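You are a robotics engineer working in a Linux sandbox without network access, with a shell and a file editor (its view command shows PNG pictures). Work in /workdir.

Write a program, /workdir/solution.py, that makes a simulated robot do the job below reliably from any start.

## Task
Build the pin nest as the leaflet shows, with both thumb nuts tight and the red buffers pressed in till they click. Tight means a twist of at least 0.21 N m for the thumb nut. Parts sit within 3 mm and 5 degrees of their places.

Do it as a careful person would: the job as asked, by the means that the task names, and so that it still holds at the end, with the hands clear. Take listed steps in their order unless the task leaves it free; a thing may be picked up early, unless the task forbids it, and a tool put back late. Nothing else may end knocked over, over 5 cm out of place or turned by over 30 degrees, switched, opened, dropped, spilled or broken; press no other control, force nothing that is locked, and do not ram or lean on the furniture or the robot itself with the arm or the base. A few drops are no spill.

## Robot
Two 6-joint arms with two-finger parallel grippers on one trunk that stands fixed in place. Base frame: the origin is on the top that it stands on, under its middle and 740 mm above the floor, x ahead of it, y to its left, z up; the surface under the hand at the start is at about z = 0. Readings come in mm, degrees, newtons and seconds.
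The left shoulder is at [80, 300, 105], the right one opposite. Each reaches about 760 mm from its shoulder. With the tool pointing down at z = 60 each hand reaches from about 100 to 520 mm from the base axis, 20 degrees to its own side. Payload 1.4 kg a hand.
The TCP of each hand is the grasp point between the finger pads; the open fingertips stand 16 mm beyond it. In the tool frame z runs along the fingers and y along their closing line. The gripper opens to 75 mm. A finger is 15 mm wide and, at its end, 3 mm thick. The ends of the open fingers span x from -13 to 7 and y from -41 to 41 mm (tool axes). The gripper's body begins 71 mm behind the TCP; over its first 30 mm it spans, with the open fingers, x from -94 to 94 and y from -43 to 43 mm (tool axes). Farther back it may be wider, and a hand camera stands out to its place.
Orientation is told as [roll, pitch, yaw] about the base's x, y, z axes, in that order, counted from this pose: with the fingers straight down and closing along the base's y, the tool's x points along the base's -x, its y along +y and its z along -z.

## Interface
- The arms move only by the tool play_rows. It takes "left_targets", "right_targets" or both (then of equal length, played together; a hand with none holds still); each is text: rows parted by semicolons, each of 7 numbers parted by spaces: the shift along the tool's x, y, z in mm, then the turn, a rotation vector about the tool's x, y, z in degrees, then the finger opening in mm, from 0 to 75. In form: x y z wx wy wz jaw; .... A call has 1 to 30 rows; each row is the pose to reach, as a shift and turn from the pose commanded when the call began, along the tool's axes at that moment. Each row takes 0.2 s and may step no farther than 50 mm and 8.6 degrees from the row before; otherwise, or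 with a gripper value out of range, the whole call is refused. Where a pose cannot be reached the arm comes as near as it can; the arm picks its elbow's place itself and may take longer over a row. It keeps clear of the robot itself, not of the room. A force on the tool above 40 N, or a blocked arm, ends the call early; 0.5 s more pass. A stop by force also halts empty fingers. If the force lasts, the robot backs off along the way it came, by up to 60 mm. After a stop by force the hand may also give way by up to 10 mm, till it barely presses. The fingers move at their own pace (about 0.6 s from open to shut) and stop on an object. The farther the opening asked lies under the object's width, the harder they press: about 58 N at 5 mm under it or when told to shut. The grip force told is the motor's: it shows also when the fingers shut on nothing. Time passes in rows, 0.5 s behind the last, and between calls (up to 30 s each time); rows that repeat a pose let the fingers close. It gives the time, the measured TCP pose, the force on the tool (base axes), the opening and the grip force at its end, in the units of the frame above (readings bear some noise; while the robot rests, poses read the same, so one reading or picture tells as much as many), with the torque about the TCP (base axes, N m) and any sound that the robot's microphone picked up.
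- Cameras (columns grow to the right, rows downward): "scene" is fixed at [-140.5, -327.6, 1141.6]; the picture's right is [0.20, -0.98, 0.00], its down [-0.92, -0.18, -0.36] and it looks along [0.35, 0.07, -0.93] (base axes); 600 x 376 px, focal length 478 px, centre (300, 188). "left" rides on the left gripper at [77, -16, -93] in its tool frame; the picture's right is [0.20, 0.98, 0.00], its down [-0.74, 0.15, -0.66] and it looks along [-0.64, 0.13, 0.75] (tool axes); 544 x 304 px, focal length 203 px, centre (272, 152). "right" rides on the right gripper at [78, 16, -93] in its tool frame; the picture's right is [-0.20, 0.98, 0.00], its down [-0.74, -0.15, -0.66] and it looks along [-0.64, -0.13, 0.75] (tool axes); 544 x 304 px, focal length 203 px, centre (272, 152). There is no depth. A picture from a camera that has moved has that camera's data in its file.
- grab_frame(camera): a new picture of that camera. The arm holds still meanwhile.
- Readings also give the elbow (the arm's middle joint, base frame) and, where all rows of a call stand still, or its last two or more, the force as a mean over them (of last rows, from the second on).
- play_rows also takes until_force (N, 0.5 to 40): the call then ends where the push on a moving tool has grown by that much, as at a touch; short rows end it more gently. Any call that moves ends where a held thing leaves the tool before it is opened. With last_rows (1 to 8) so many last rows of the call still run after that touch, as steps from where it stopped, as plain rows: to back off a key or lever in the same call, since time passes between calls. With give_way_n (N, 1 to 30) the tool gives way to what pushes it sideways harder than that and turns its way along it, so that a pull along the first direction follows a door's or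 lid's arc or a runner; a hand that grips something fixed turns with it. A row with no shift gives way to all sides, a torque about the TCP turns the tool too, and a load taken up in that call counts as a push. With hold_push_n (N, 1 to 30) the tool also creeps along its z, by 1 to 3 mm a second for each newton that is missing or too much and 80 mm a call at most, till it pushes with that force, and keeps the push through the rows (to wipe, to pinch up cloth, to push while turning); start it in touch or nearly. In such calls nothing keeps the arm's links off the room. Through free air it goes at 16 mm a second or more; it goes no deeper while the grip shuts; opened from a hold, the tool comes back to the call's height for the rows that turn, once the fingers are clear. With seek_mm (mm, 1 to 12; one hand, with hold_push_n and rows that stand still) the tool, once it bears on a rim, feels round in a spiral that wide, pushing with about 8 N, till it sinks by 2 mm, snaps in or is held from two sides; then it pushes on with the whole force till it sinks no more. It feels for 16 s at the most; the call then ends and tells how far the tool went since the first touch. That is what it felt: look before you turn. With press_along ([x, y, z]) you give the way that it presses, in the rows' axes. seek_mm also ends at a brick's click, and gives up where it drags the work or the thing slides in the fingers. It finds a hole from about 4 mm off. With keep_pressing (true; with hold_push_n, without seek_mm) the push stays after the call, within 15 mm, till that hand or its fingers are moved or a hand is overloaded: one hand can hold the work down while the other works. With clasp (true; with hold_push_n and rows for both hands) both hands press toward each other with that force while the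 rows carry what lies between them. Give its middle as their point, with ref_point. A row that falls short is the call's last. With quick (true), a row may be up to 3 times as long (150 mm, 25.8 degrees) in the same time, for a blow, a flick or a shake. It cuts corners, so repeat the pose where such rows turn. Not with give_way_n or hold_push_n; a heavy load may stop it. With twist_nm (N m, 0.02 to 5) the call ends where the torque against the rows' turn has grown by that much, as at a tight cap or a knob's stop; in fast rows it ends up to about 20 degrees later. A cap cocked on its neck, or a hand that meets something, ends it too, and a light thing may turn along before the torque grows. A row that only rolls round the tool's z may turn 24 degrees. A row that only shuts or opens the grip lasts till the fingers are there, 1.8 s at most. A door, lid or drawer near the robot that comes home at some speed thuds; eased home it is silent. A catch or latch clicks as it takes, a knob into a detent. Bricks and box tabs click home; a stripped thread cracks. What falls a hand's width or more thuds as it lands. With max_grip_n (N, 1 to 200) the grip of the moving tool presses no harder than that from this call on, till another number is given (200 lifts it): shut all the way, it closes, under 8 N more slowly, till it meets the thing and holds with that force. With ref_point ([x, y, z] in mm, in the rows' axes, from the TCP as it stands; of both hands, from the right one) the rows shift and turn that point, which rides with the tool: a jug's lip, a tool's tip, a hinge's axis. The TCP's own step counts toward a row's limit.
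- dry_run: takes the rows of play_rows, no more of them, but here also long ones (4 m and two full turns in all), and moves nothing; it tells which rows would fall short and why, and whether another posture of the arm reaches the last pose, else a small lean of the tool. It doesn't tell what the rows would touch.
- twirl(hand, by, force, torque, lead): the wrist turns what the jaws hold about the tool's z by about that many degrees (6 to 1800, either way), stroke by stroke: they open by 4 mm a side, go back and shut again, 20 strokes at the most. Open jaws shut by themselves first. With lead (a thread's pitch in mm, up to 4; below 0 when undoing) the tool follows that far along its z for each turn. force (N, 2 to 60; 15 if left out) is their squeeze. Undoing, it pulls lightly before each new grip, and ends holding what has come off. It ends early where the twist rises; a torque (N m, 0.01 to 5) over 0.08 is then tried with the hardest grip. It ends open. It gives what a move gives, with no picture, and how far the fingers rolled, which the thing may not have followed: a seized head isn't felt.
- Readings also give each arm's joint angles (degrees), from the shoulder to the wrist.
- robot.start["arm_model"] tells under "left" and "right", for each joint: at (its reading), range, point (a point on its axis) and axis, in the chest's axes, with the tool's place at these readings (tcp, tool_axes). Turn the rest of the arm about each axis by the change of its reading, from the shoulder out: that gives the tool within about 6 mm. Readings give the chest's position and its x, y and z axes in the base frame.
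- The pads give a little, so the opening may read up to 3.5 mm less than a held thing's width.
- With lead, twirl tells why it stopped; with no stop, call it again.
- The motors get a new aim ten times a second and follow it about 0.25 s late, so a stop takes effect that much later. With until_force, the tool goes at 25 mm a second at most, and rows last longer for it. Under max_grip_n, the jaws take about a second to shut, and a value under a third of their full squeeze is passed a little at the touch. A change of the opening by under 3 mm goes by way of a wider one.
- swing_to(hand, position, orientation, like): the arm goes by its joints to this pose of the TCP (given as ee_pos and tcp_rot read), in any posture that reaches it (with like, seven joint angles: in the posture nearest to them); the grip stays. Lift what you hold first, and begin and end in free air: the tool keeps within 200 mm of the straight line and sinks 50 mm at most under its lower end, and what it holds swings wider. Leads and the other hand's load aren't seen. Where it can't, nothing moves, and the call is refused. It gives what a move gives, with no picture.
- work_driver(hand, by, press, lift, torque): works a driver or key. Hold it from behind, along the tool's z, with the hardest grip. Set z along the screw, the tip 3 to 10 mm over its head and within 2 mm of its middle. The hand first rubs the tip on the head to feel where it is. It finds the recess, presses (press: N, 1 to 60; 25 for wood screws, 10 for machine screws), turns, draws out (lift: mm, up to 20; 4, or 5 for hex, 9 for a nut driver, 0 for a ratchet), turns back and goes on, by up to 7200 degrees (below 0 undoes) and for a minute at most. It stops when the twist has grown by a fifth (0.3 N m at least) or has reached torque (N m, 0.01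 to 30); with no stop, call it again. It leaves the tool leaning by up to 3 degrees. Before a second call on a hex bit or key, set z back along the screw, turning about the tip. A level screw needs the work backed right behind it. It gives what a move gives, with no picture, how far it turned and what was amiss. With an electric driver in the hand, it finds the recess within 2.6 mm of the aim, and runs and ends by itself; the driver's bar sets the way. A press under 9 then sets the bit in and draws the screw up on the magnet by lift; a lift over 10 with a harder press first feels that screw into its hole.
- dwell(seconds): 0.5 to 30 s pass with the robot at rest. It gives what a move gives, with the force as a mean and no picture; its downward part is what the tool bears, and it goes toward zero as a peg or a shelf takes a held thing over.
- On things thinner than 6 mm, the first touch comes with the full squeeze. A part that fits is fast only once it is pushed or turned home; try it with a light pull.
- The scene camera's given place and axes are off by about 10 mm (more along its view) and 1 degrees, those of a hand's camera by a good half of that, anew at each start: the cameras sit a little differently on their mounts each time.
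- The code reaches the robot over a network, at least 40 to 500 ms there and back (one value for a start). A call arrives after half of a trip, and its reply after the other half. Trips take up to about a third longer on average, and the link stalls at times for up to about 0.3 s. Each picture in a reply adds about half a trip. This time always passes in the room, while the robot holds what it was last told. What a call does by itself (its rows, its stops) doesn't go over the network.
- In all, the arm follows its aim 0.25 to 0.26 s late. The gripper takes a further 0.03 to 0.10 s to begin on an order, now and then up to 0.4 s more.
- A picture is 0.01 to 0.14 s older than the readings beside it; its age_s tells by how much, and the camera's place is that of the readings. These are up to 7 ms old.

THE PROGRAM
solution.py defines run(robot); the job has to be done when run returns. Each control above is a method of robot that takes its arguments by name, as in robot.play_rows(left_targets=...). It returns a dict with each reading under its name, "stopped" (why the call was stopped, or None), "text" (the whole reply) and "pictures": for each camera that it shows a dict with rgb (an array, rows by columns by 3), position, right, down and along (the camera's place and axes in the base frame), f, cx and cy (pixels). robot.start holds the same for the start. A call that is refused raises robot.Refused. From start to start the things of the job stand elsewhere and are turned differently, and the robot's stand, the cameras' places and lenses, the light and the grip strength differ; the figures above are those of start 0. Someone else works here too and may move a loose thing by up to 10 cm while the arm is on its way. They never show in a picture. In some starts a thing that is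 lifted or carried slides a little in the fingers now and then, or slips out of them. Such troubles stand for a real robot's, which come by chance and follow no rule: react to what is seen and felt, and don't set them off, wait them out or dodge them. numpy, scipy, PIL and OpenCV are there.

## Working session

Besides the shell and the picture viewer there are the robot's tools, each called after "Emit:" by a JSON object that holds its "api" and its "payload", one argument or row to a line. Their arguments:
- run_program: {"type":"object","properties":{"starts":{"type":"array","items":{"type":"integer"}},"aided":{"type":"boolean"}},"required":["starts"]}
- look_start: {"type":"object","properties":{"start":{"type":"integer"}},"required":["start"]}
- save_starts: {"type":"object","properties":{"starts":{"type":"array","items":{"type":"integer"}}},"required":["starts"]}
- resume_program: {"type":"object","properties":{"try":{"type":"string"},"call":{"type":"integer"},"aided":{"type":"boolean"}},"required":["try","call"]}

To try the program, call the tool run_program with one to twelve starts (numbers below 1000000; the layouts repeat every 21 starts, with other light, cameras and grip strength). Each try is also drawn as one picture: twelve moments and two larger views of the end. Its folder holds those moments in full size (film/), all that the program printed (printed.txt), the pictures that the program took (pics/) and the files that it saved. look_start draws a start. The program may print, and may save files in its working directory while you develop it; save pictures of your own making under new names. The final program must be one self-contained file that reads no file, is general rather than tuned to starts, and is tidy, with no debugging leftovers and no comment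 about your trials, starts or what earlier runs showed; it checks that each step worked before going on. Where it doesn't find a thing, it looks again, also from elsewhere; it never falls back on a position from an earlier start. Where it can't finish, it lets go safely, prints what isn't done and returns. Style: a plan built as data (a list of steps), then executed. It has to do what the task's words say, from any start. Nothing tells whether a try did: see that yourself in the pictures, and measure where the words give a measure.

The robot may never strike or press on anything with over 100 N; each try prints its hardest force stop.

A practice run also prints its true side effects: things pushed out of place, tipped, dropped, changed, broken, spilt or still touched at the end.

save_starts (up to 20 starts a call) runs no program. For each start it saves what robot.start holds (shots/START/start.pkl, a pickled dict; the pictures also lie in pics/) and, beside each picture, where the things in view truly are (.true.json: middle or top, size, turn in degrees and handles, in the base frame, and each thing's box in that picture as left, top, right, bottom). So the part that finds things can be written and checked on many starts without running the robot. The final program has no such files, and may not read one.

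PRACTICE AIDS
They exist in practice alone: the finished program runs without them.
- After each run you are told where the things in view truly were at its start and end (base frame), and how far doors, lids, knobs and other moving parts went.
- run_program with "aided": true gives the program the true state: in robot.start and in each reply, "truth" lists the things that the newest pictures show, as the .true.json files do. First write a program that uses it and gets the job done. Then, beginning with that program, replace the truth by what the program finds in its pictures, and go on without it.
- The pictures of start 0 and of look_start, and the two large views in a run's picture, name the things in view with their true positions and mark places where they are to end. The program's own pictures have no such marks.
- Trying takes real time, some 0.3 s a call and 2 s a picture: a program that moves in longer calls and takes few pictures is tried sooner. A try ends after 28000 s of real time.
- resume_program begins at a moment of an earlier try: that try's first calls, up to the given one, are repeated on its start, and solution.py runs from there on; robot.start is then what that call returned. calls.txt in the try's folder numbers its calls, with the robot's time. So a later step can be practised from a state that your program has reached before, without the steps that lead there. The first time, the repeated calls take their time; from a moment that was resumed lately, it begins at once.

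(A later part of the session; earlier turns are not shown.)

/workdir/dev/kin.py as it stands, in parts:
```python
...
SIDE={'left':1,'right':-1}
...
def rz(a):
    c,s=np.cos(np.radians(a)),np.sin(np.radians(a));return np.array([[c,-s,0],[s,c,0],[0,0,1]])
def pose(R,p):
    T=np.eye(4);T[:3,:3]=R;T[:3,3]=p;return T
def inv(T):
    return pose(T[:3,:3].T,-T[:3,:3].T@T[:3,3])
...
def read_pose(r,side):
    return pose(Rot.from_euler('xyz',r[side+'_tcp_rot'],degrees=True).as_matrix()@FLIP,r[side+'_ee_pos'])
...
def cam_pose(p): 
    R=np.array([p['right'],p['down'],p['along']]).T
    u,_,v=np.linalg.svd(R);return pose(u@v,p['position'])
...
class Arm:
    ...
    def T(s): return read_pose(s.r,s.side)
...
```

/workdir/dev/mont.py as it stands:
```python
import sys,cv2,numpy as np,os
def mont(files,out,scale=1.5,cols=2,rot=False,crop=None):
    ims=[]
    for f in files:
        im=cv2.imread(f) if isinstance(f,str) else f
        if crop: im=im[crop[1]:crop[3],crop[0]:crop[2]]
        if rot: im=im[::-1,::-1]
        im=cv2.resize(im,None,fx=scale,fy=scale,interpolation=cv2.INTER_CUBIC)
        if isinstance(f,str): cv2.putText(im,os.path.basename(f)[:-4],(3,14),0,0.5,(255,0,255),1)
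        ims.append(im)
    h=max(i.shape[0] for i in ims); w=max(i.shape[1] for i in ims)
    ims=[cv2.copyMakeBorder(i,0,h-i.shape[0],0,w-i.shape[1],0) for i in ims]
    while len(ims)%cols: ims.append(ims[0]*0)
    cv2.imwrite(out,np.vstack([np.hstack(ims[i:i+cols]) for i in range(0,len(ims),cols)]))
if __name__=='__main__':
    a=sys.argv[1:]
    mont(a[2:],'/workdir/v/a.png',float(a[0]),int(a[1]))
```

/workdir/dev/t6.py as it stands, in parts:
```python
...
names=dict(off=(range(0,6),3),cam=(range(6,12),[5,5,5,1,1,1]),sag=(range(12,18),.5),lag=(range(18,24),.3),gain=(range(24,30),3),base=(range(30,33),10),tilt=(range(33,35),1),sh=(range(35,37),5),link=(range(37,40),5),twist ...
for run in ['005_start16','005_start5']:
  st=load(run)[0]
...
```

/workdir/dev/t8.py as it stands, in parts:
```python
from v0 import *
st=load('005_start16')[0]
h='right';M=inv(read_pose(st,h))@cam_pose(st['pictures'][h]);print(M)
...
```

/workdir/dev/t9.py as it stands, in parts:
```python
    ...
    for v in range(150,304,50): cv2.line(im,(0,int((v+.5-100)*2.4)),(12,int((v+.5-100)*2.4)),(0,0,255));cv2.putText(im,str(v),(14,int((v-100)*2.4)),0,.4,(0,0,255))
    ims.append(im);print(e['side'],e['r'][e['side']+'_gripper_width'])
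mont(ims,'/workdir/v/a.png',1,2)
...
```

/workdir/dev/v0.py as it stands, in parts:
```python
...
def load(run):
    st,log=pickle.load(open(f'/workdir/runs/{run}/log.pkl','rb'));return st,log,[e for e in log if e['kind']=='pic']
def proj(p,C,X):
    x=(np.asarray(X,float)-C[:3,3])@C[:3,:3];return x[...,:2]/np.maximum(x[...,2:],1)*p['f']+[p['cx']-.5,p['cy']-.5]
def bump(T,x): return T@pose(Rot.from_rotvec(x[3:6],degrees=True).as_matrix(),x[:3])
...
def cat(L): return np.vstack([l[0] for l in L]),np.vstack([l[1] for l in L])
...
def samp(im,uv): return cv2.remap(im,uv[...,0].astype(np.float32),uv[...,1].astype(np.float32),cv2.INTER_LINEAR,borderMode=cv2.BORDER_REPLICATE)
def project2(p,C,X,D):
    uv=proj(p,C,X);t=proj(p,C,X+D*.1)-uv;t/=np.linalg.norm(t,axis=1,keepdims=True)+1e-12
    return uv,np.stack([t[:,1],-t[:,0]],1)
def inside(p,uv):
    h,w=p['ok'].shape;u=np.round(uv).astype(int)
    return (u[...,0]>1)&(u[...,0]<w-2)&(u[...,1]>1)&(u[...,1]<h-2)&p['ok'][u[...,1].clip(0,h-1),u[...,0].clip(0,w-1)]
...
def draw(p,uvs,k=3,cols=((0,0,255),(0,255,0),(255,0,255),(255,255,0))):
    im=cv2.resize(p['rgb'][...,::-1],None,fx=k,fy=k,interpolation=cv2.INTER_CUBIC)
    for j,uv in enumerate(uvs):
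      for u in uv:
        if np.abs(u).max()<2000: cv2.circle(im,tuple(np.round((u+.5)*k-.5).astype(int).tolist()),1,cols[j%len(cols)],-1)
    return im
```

View /workdir/v/a.png

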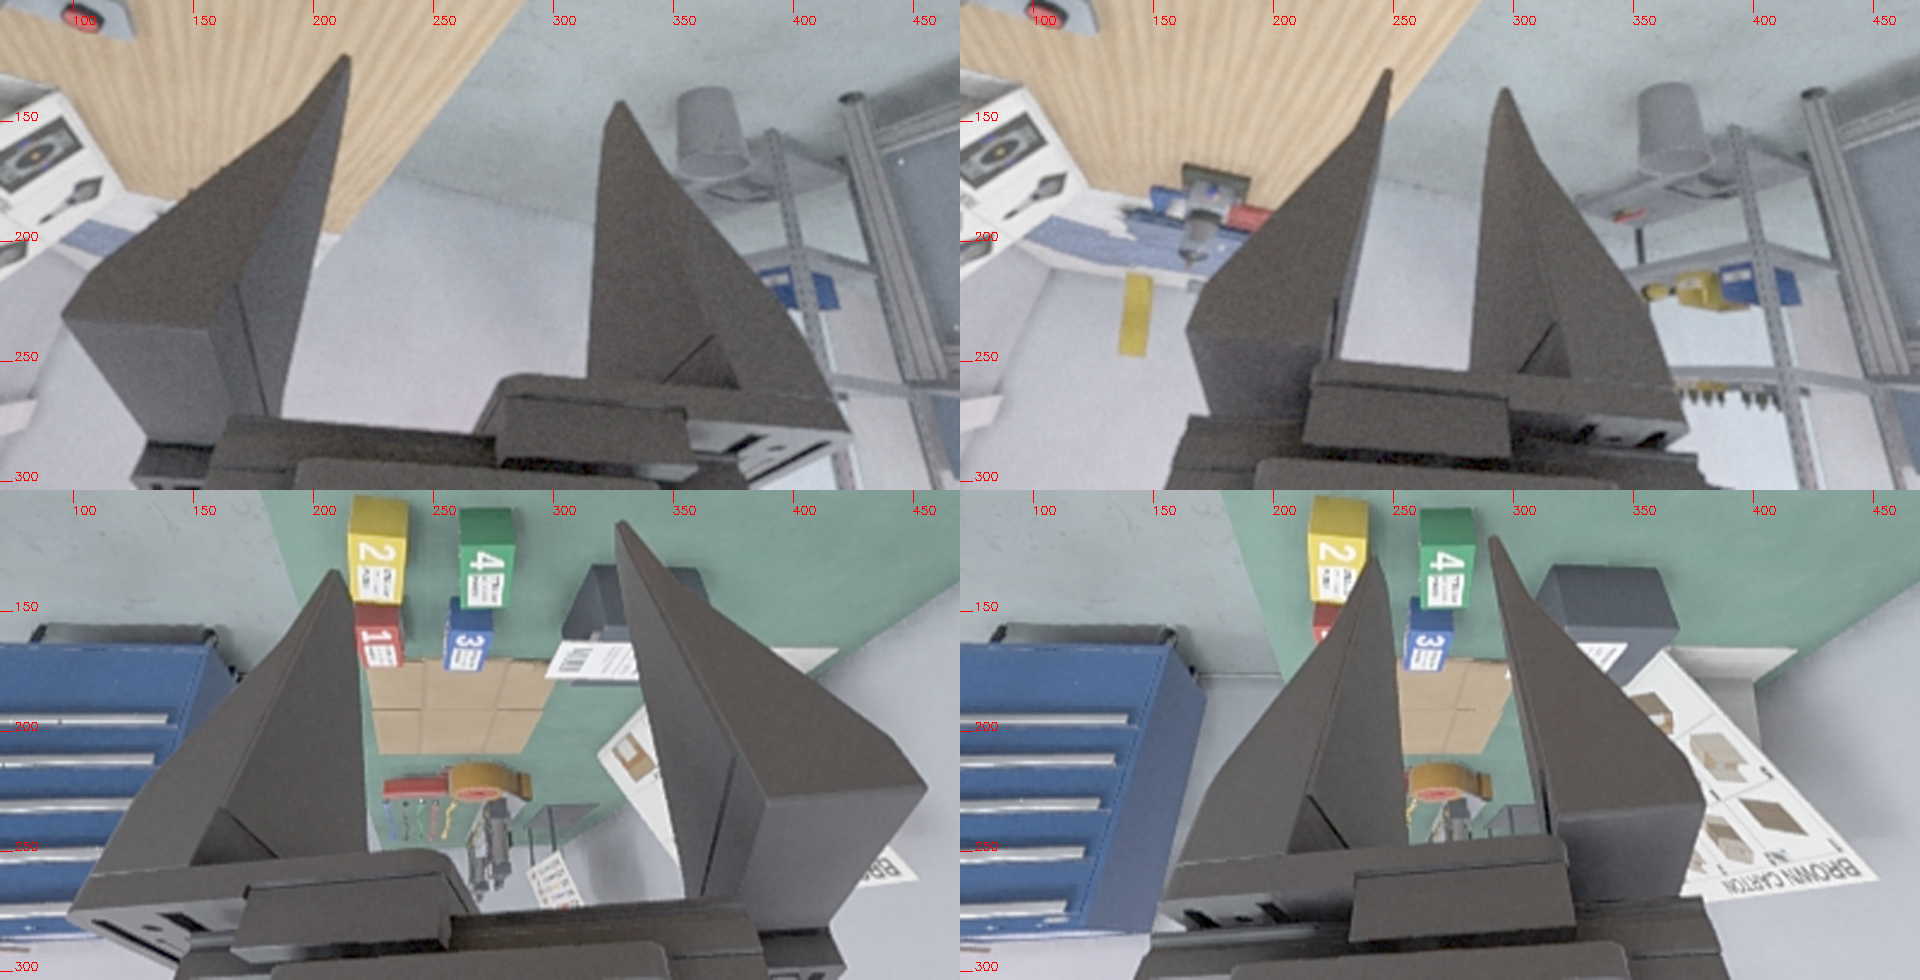

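```bash
cd /workdir/dev; cat > t10.py <<'EOF'
from v0 import *
st,log,pics=load('007_start16')
p=st['pictures']['right'];M=bump(inv(read_pose(st,'right'))@cam_pose(p),[2.4,4,0,.5,.17,-.39])
pts={'A':dict(tip=((334,570),(1373,557)),bend=((292,645),(1343,625)),o2=((133,795),(1215,782)),corner=((70,913),(1160,905)),far=((352,597),(1388,585)),farb=((368,852),(1406,845)),nearb=((190,865),(1290,853)),notch=((228,808),(1308,796))),
'B':dict(tip=((621,521),(1494,537)),bend=((675,595),(1540,622)),o2=((893,738),(1690,762)),corner=((927,789),(1706,805)),nearb=((766,805),(1558,812)),notch=((735,755),(1543,770)))}
for f,s in(('A',-1),('B',1)):
    for k,(a,b) in pts[f].items():
        uv=np.array([a,(b[0]-960,b[1])],float);uv=(uv-[0,490])/2.4+[69.5,99.5]
        r=least_squares(lambda X:(proj(p,M,X+np.array([[0,s*37.5,0],[0,s*15,0]]))-uv).ravel(),[0,0,0.]);print(f,k,r.x,np.abs(r.fun).max().round(1))
EOF
python3 t10.py; cd ..;  python3 dev/mont.py 1.1 3 $(ls runs/007_start16/pics/*.png | sed -n '24,35p')
```

```text
A tip [ 6.68 -0.56 12.89] 0.1
A bend [  6.22  -4.49 -14.25] 1.3
A o2 [ 10.72 -18.43 -53.7 ] 0.2
A corner [  3.6  -25.3  -69.07] 0.5
A far [-3.02  0.91 12.66] 0.1
A farb [-55.44  -4.17 -36.  ] 0.0
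A nearb [  8.17  -3.44 -65.29] 0.2
A notch [  2.9   -5.49 -53.29] 0.2
B tip [ 5.9   2.07 13.98] 0.2
B bend [-4.37  9.91 -7.96] 2.7
B o2 [  4.86  26.16 -55.13] 1.4
B corner [  5.76  25.35 -62.93] 0.2
B nearb [  5.96   5.48 -62.61] 1.9
B notch [  5.4    4.45 -54.85] 0.3
```

View /workdir/v/a.png

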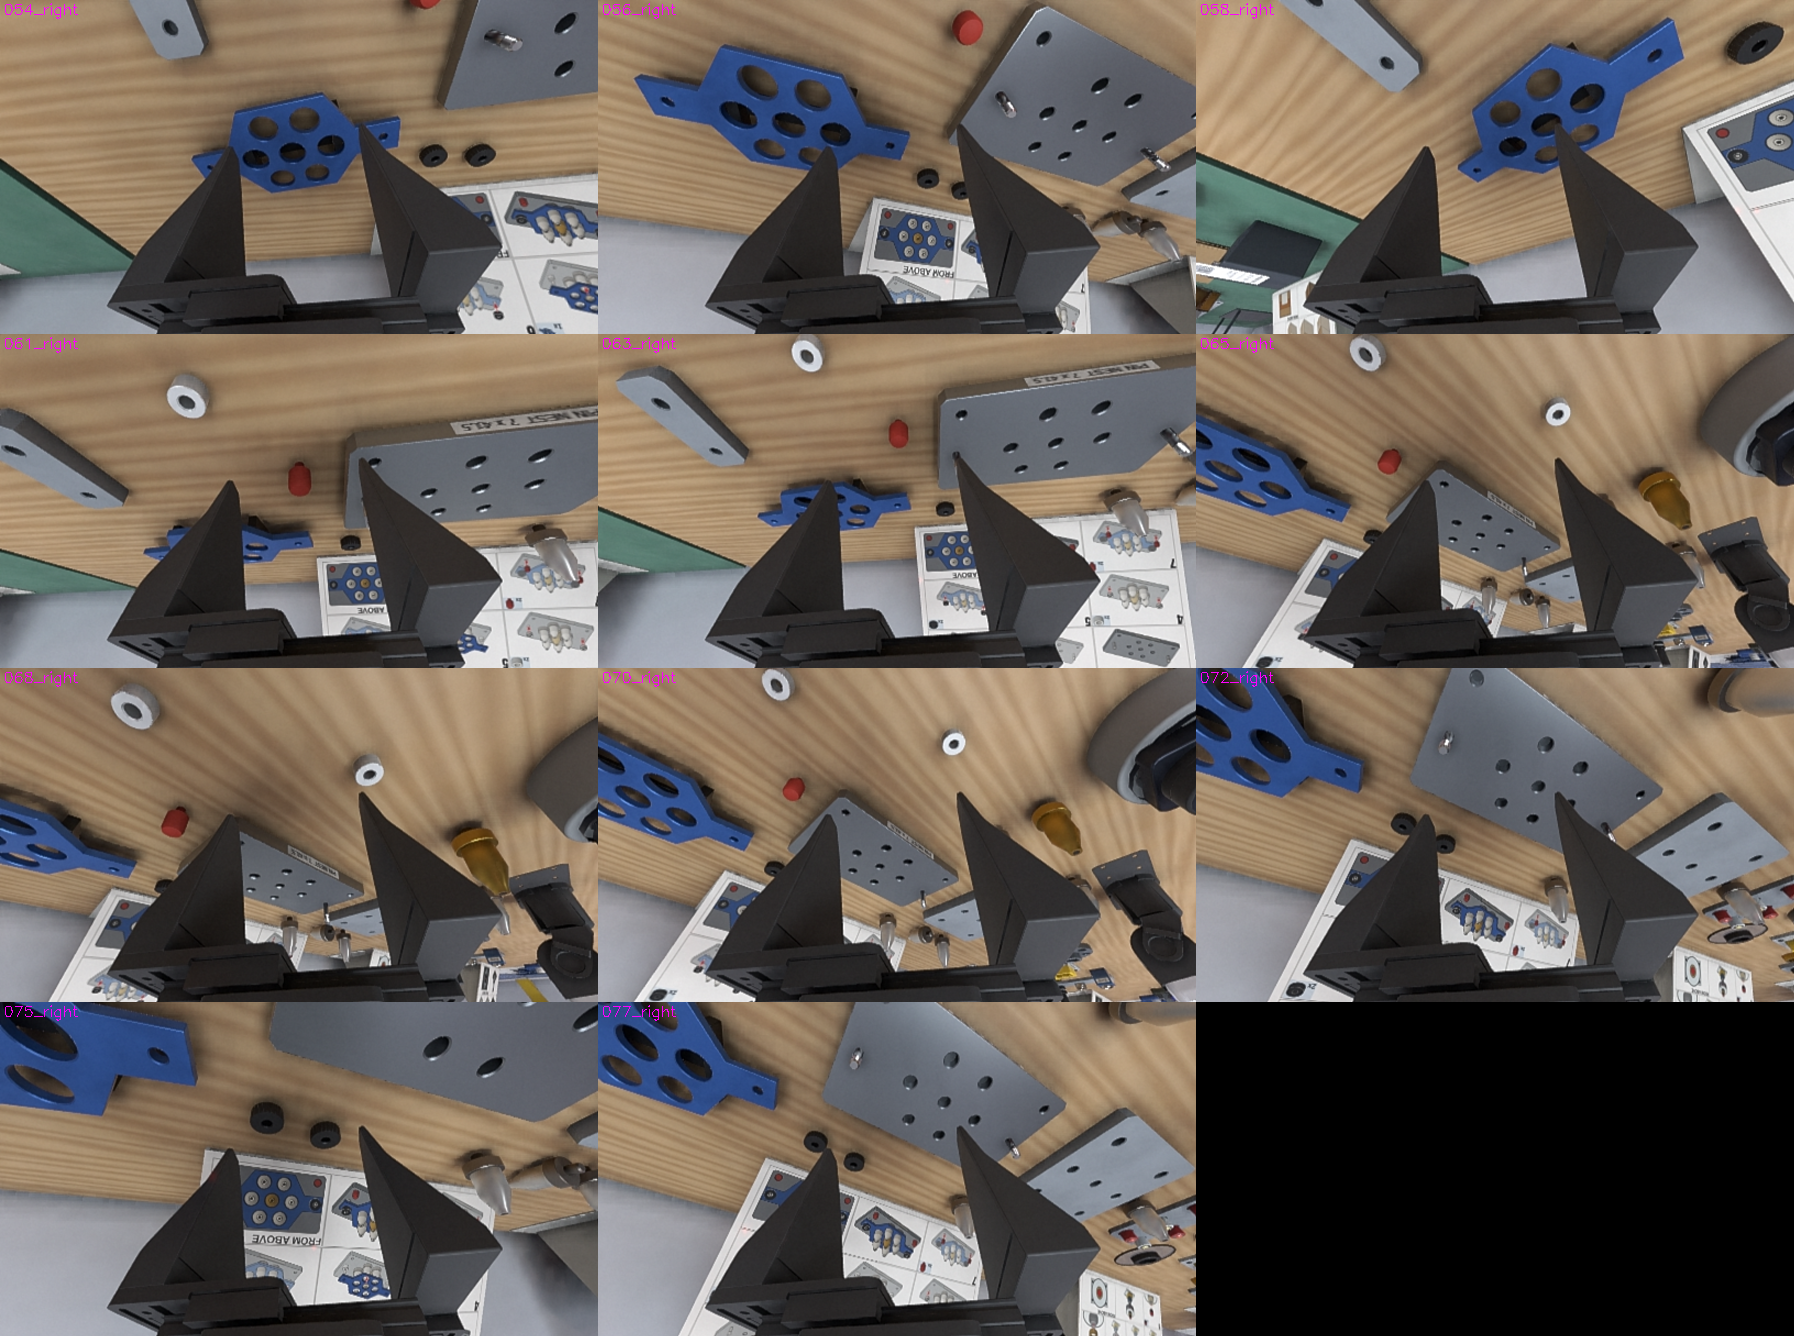

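```bash
cd /workdir/dev; cat > t11.py <<'EOF'
from v0 import *
from mont import mont
# bundle adjustment of the finger outline (right-hand convention; left pictures are mirrored)
V=np.array([[6.5,-3,15],[6.5,-6,-10],[6.5,-21,-52],[5,-25,-68],[6.5,0,15],[-3,0,14],[-55,-3,-36],
            [6.5,3,15],[6.5,6,-10],[6.5,22,-52],[6,25,-63],[-30,25,-63],[6.5,0,15],[-3,0,14],[-55,3,-36]],float)
SG=np.array([-1]*7+[1]*8)
ED=[(0,1,8),(1,2,14),(2,3,6),(4,0,2),(5,4,4),(6,5,16),(8,7,8),(9,8,14),(10,9,5),(11,10,8),(7,12,2),(13,14,16)]
def pts(V,jaw):
    W=V+np.outer(SG,[0,jaw/2,0]);L=[]
    for a,b,n in ED:
        t=np.linspace(.12,.88,n) if n>2 else np.array([.4,.6]);d=W[b]-W[a];L.append((W[a]+t[:,None]*d,np.tile(d/np.linalg.norm(d),(n,1))))
    return cat(L)
MY=np.diag([1.,-1,1,1]);MX=np.diag([-1.,1,1,1])
D=[]
def add(st,h,rgb,jaw,key):
    M=inv(read_pose(st,h))@cam_pose(st['pictures'][h])
    if h=='left': M=MY@M@MX;rgb=rgb[:,::-1]
    g=np.minimum(rgb.astype(np.float32).mean(2),125)
    p=dict(rgb=np.ascontiguousarray(rgb),f=203.3,cx=272,cy=152);g=cv2.GaussianBlur(g,(0,0),.8)
    p['gx']=cv2.Sobel(g,cv2.CV_32F,1,0)/8;p['gy']=cv2.Sobel(g,cv2.CV_32F,0,1)/8
    D.append(dict(p=p,M=M,jaw=jaw,key=key+h))
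for s in range(21):
    st=pickle.load(open(f'../shots/{s}/start.pkl','rb'))
    for h in SIDE: add(st,h,st['pictures'][h]['rgb'],75,str(s))
st,log,pics=load('007_start16')
for e in pics[:14]:
    j=e['r'][e['side']+'_gripper_width']
    if j>15:
        for k in range(3): add(st,e['side'],e['pic']['rgb'],j,'16')
for run in ['005_start16','005_start5']:
    st,log,pics=load(run)
    for h in SIDE: add(st,h,np.median([e['pic']['rgb'] for e in pics if e['side']==h],0).astype(np.uint8),75,run[9:])
keys=sorted({d['key'] for d in D});mo={k:np.zeros(6) for k in keys};V0=V.copy()
def match(d,rng):
    p=d['p'];X,T=pts(V,d['jaw']);C=bump(d['M'],mo[d['key']]);uv,n=project2(p,C,X,T)
    s=np.arange(-rng,rng+.01,.25);P=uv[:,None]+n[:,None]*s[None,:,None]
    g=-(samp(p['gx'],P)*n[:,None,0]+samp(p['gy'],P)*n[:,None,1]);k=(g*np.exp(-.5*(s/rng)**2)).argmax(1)
    return uv+n*s[k][:,None],n,np.clip(g[np.arange(len(k)),k]/15,0,1)
for it,rng in enumerate([18,14,10,6,4,3,3,2,2,2,2]):
    N=45+6*len(keys);H=np.zeros((N,N));b=np.zeros(N);rs=[]
    for d in D:
        tg,n,w=match(d,rng);k=45+6*keys.index(d['key'])
        f=lambda x:((proj(d['p'],bump(d['M'],mo[d['key']]+x[45:]),pts(V+x[:45].reshape(15,3),d['jaw'])[0])-tg)*n).sum(1)
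        r=f(np.zeros(51));J=np.array([(f(np.eye(51)[i]*.01)-r)/.01 for i in range(51)]).T
        W=w**2/(1+(r/(rng/4))**2)/(rng/3)**2;ix=np.r_[0:45,k:k+6];H[np.ix_(ix,ix)]+=J.T@(J*W[:,None]);b[ix]+=J.T@(W*r);rs.append(r)
    sv=np.full((15,3),3. if it>2 else .01);sv[[0,4,7,12]]=np.minimum(sv[0],[1.,1,1.])
    pr=1/np.r_[sv.ravel(),np.tile([4,4,4,.5,.5,.5],len(keys))]**2;x=np.r_[(V-V0).ravel(),np.ravel([mo[k] for k in keys])]
    dx=-np.linalg.solve(H+np.diag(pr),b+pr*x);V=V+dx[:45].reshape(15,3)
    for i,k in enumerate(keys): mo[k]+=dx[45+6*i:51+6*i]
print(np.median(np.abs(rs)),V.round(1).tolist())
A=np.array([mo[k] for k in keys]);print(A.mean(0),A.std(0))
for k in['16left','16right','5left','5right']: print(k,mo[k]*([-1,1,1,1,-1,-1] if 'left' in k else 1))
mont([draw(d['p'],[proj(d['p'],bump(d['M'],mo[d['key']]),pts(V,d['jaw'])[0])],2)[180:,120:980] for d in [D[0],D[13],D[50],D[-1]]],'/workdir/v/a.png',1,2)
EOF
python3 t11.py
```

```text
0.2499999999954952 [[6.7, -2.6, 14.4], [6.5, -7.6, -12.3], [5.9, -23.6, -48.5], [4.9, -24.8, -68.0], [5.3, -0.4, 15.4], [-7.0, -0.0, 13.2], [-52.8, -2.9, -38.0], [5.9, 2.5, 15.3], [6.5, 7.1, -12.5], [6.1, 24.8, -54.2], [6.4, 24.6, -62.0], [-30.0, 24.1, -62.3], [6.1, 0.0, 14.7], [-4.5, -0.8, 15.3], [-53.3, 2.2, -37.6]]
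[ 0.14 -0.86 -0.37  0.04 -0.01  0.01] [2.87 3.26 6.64 0.32 0.26 0.31]
16left [ 1.57 -1.8  -6.33  0.64 -0.49 -0.18]
16right [ 1.57  3.44  0.99  0.49  0.26 -0.5 ]
5left [-4.74  0.18 -2.58 -0.21  0.1  -0.26]
5right [ 3.13  0.6  -7.74  0.49 -0.21 -0.42]
```

View /workdir/v/a.png

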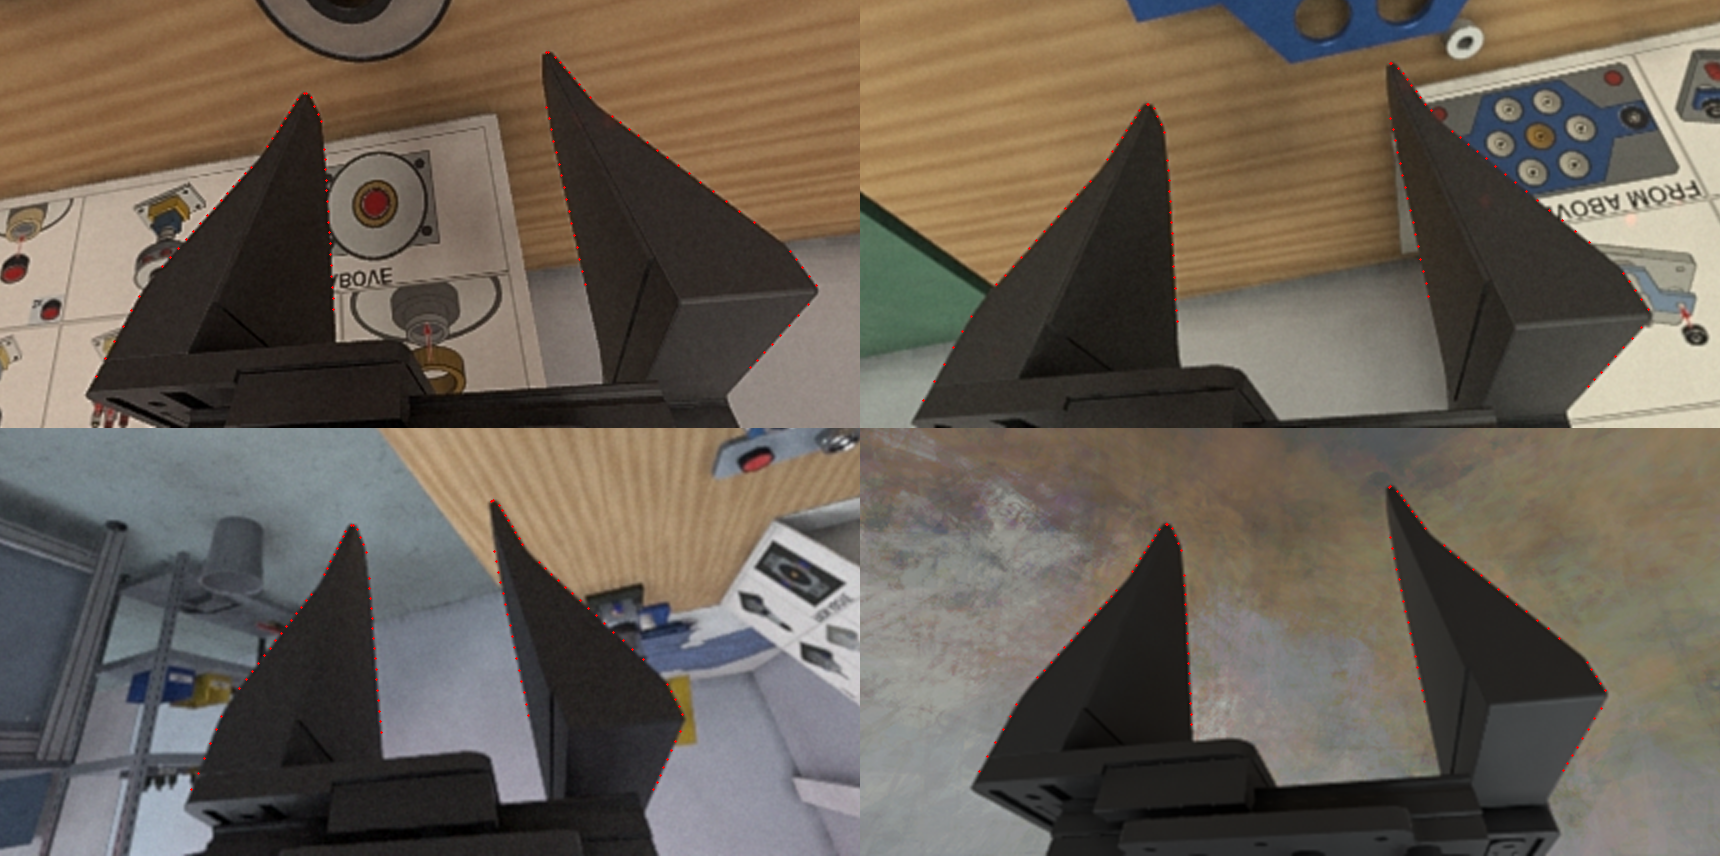

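```bash
cd /workdir/dev; cat > t12.py <<'EOF'
from v0 import *
from mont import mont
E=[e for e in pickle.load(open('fit2.pkl','rb')) if e['inl']>.75 and '16' in e['run']]
for e in E: e['C'][1,3]-=50
def fuse(T,z,hx,hy,res=.4):
    L=[]
    for e in E:
        C=inv(T)@e['C'];X,Y=np.meshgrid(np.arange(hx,-hx,-res),np.arange(hy,-hy,-res),indexing='ij')
        uv=proj(e['pic'],C,np.stack([X,Y,X*0+z],-1));ok=inside(e['pic'],uv)
        if ok.mean()>.75 and np.linalg.norm(C[:2,3])<C[2,3]*1.5: L.append(np.where(ok[...,None],samp(e['pic']['rgb'],uv)[...,::-1],np.nan))
    print(len(L));im=np.nan_to_num(np.nanmedian(L,0)).astype(np.uint8)
    for a in range(-120,121,20):
        for b in range(-120,121,20): cv2.circle(im,(int((hy-b)/res),int((hx-a)/res)),1,(0,0,255),-1)
    return im
mont([fuse(pose(rz(5),[399,-312,0]),24,80,130),fuse(pose(rz(0),[300,210,0]),18,100,100),fuse(pose(rz(0),[310,-50,0]),15,80,130),fuse(pose(rz(0),[310,-50,0]),47,80,130)],'/workdir/v/a.png',1,2)
EOF
python3 t12.py 2>/dev/null
```

```text
0
```

View /workdir/v/a.png

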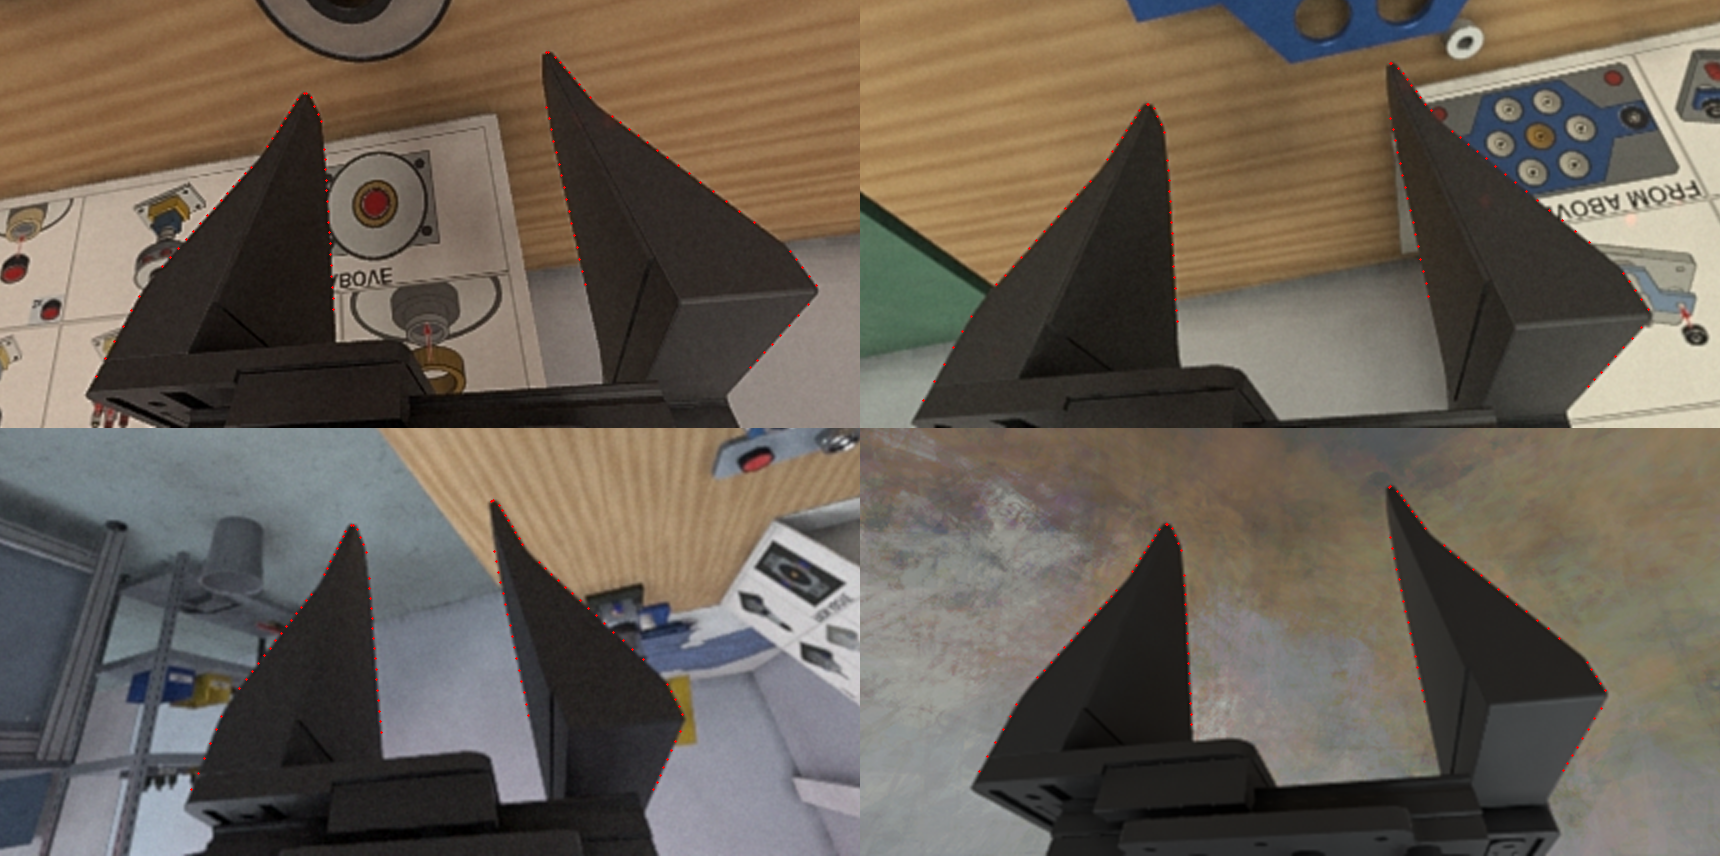

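```bash
cd /workdir; ls; ls dev runs; cat dev/kin.py
```

```text
dev
pics
runs
shots
solution.py
start0
v
dev:
__pycache__
fit1.pkl
fit2.pkl
geo0.py
kin.py
mont.py
t1.py
t10.py
t11.py
t12.py
t2.py
t3.py
t4.py
t5.py
t6.py
t7.py
t8.py
t9.py
v0.py

runs:
003_start7
004_start7
005_start16
005_start5
006_start21
006_start22
006_start23
006_start24
007_start16
import numpy as np
from scipy.spatial.transform import Rotation as Rot
SIDE={'left':1,'right':-1}
LO=np.array([-148,-88,2,-88,2,-118.]);HI=np.array([173,118,175,88,178,118.])
FLIP=np.diag([-1.,1,-1])
def rx(a):
    c,s=np.cos(np.radians(a)),np.sin(np.radians(a));return np.array([[1,0,0],[0,c,-s],[0,s,c]])
def ry(a):
    c,s=np.cos(np.radians(a)),np.sin(np.radians(a));return np.array([[c,0,s],[0,1,0],[-s,0,c]])
def rz(a):
    c,s=np.cos(np.radians(a)),np.sin(np.radians(a));return np.array([[c,-s,0],[s,c,0],[0,0,1]])
def pose(R,p):
    T=np.eye(4);T[:3,:3]=R;T[:3,3]=p;return T
def inv(T):
    return pose(T[:3,:3].T,-T[:3,:3].T@T[:3,3])
def chain(side,q):
    s=SIDE[side]
    R1=rz(-s*q[0]);p0=np.array([60,300.*s,105]);p1=p0+R1@[20,0,0]
    R2=R1@ry(q[1]);p2=p1+R2@[0,0,264]
    R3=R2@ry(q[2]-90);p3=p2+R3@[245,0,60]
    R4=R3@ry(q[3]-90);p4=p3+R4@[0,0,-74]
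    R5=R4@rx(s*(q[4]-90));R6=R5@rz(s*q[5])
    tcp=p4+R6@[-44,0,-166.3]
    pts=np.array([p0,p1,p2,p3,p4,p4]);ax=np.array([[0,0,-s],R1[:,1],R1[:,1],R1[:,1],s*R4[:,0],s*R5[:,2]])
    return pose(R6@FLIP,tcp),pts,ax
def fk(side,q): return chain(side,q)[0]
def ik(side,T):
    s=SIDE[side];R=T[:3,:3]@FLIP
    w=T[:3,3]-R@[-44,0,-166.3]-[60,300*s,105]
    h=np.degrees(np.arctan2(w[1],w[0]));M=rz(-h)@R
    a=np.degrees(np.arcsin(np.clip(-M[1,2],-1,1)));pit=np.degrees(np.arctan2(M[0,2],M[2,2]))
    roll=np.degrees(np.arctan2(M[1,0],M[1,1]))
    r=np.hypot(w[0],w[1])-20+74*np.sin(np.radians(pit));z=w[2]+74*np.cos(np.radians(pit))
    d=np.hypot(r,z);L=np.hypot(245,60)
    c=(d*d-264**2-L*L)/(2*264*L)
    if abs(c)>1: return None
    e=np.arccos(c)
    q2=np.degrees(np.arctan2(r,z)-np.arctan2(L*np.sin(e),264+L*np.cos(e)))
    q3=np.degrees(e+np.arctan2(60,245))
    return np.array([-s*h,q2,q3,pit+180-q2-q3,90+s*a,s*roll])
def margin(q):
    return -1 if q is None else min((q-LO).min(),(HI-q).min())
def read_pose(r,side):
    return pose(Rot.from_euler('xyz',r[side+'_tcp_rot'],degrees=True).as_matrix()@FLIP,r[side+'_ee_pos'])
def read_q(r,side): return np.delete(np.array(r[side+'_joint angles'],float),2)
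def cam_pose(p): 
    R=np.array([p['right'],p['down'],p['along']]).T
    u,_,v=np.linalg.svd(R);return pose(u@v,p['position'])
def tool(p,yaw=0,tilt=0,lean=0): return pose(rz(yaw)@ry(-tilt)@rx(lean)@FLIP,p)
def rpy(T): return Rot.from_matrix(T[:3,:3]@FLIP).as_euler('xyz',degrees=True)
class Arm:
    def __init__(s,robot,side,log):
        s.robot,s.side,s.log=robot,side,log;s.r=robot.start;s.cmd=read_pose(s.r,side);s.jaw=75
    def swing(s,T):
        s.r=s.robot.swing_to(hand=s.side,position=[float(x) for x in T[:3,3]],orientation=[float(x) for x in rpy(T)]);s.cmd=T.copy()
        s.log.append(dict(kind='swing',side=s.side,cmd=T.copy(),r=s.r))
    def rows(s,Ts,jaw=None,**kw):
        if jaw is not None: s.jaw=jaw
        for i in range(0,len(Ts),30):
            out=[]
            for T in Ts[i:i+30]:
                D=inv(s.cmd)@T
                out.append(' '.join('%.3f'%x for x in [*D[:3,3],*Rot.from_matrix(D[:3,:3]).as_rotvec(degrees=True),s.jaw]))
            s.r=s.robot.play_rows(**{s.side+'_targets':';'.join(out)},**kw);s.cmd=T.copy()
            s.log.append(dict(kind='rows',side=s.side,cmd=T.copy(),r=s.r,kw=kw))
            if s.r['stopped']: print('STOPPED',s.r['stopped']);break
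        return s.r
    def jpath(s,q1,q0=None,mm=40,deg=7):
        if q0 is None: q0=ik(s.side,s.cmd)
        for n in range(1,200):
            Ts=[fk(s.side,q0+(q1-q0)*k/n) for k in range(n+1)]
            if all(np.linalg.norm(a[:3,3]-b[:3,3])<mm and np.degrees(Rot.from_matrix(a[:3,:3].T@b[:3,:3]).magnitude())<deg for a,b in zip(Ts,Ts[1:])): return Ts[1:]
    def goq(s,q,**kw): return s.rows(s.jpath(np.array(q,float)),**kw)
    def go(s,T,**kw): return s.goq(ik(s.side,T),**kw)
    def pic(s,cam=None):
        cam=cam or s.side
        r=s.robot.grab_frame(camera=cam)
        s.log.append(dict(kind='pic',side=cam,cmd=s.cmd.copy(),r=s.r,pic=r['pictures'][cam],truth=r.get('truth')))
        return r['pictures'][cam]
    @property
    def q(s): return read_q(s.r,s.side)
    @property
    def T(s): return read_pose(s.r,s.side)
def settle(a,q,n=2,**kw):
    P=a.jpath(np.array(q,float));return a.rows(P+[P[-1]]*n,**kw)
```

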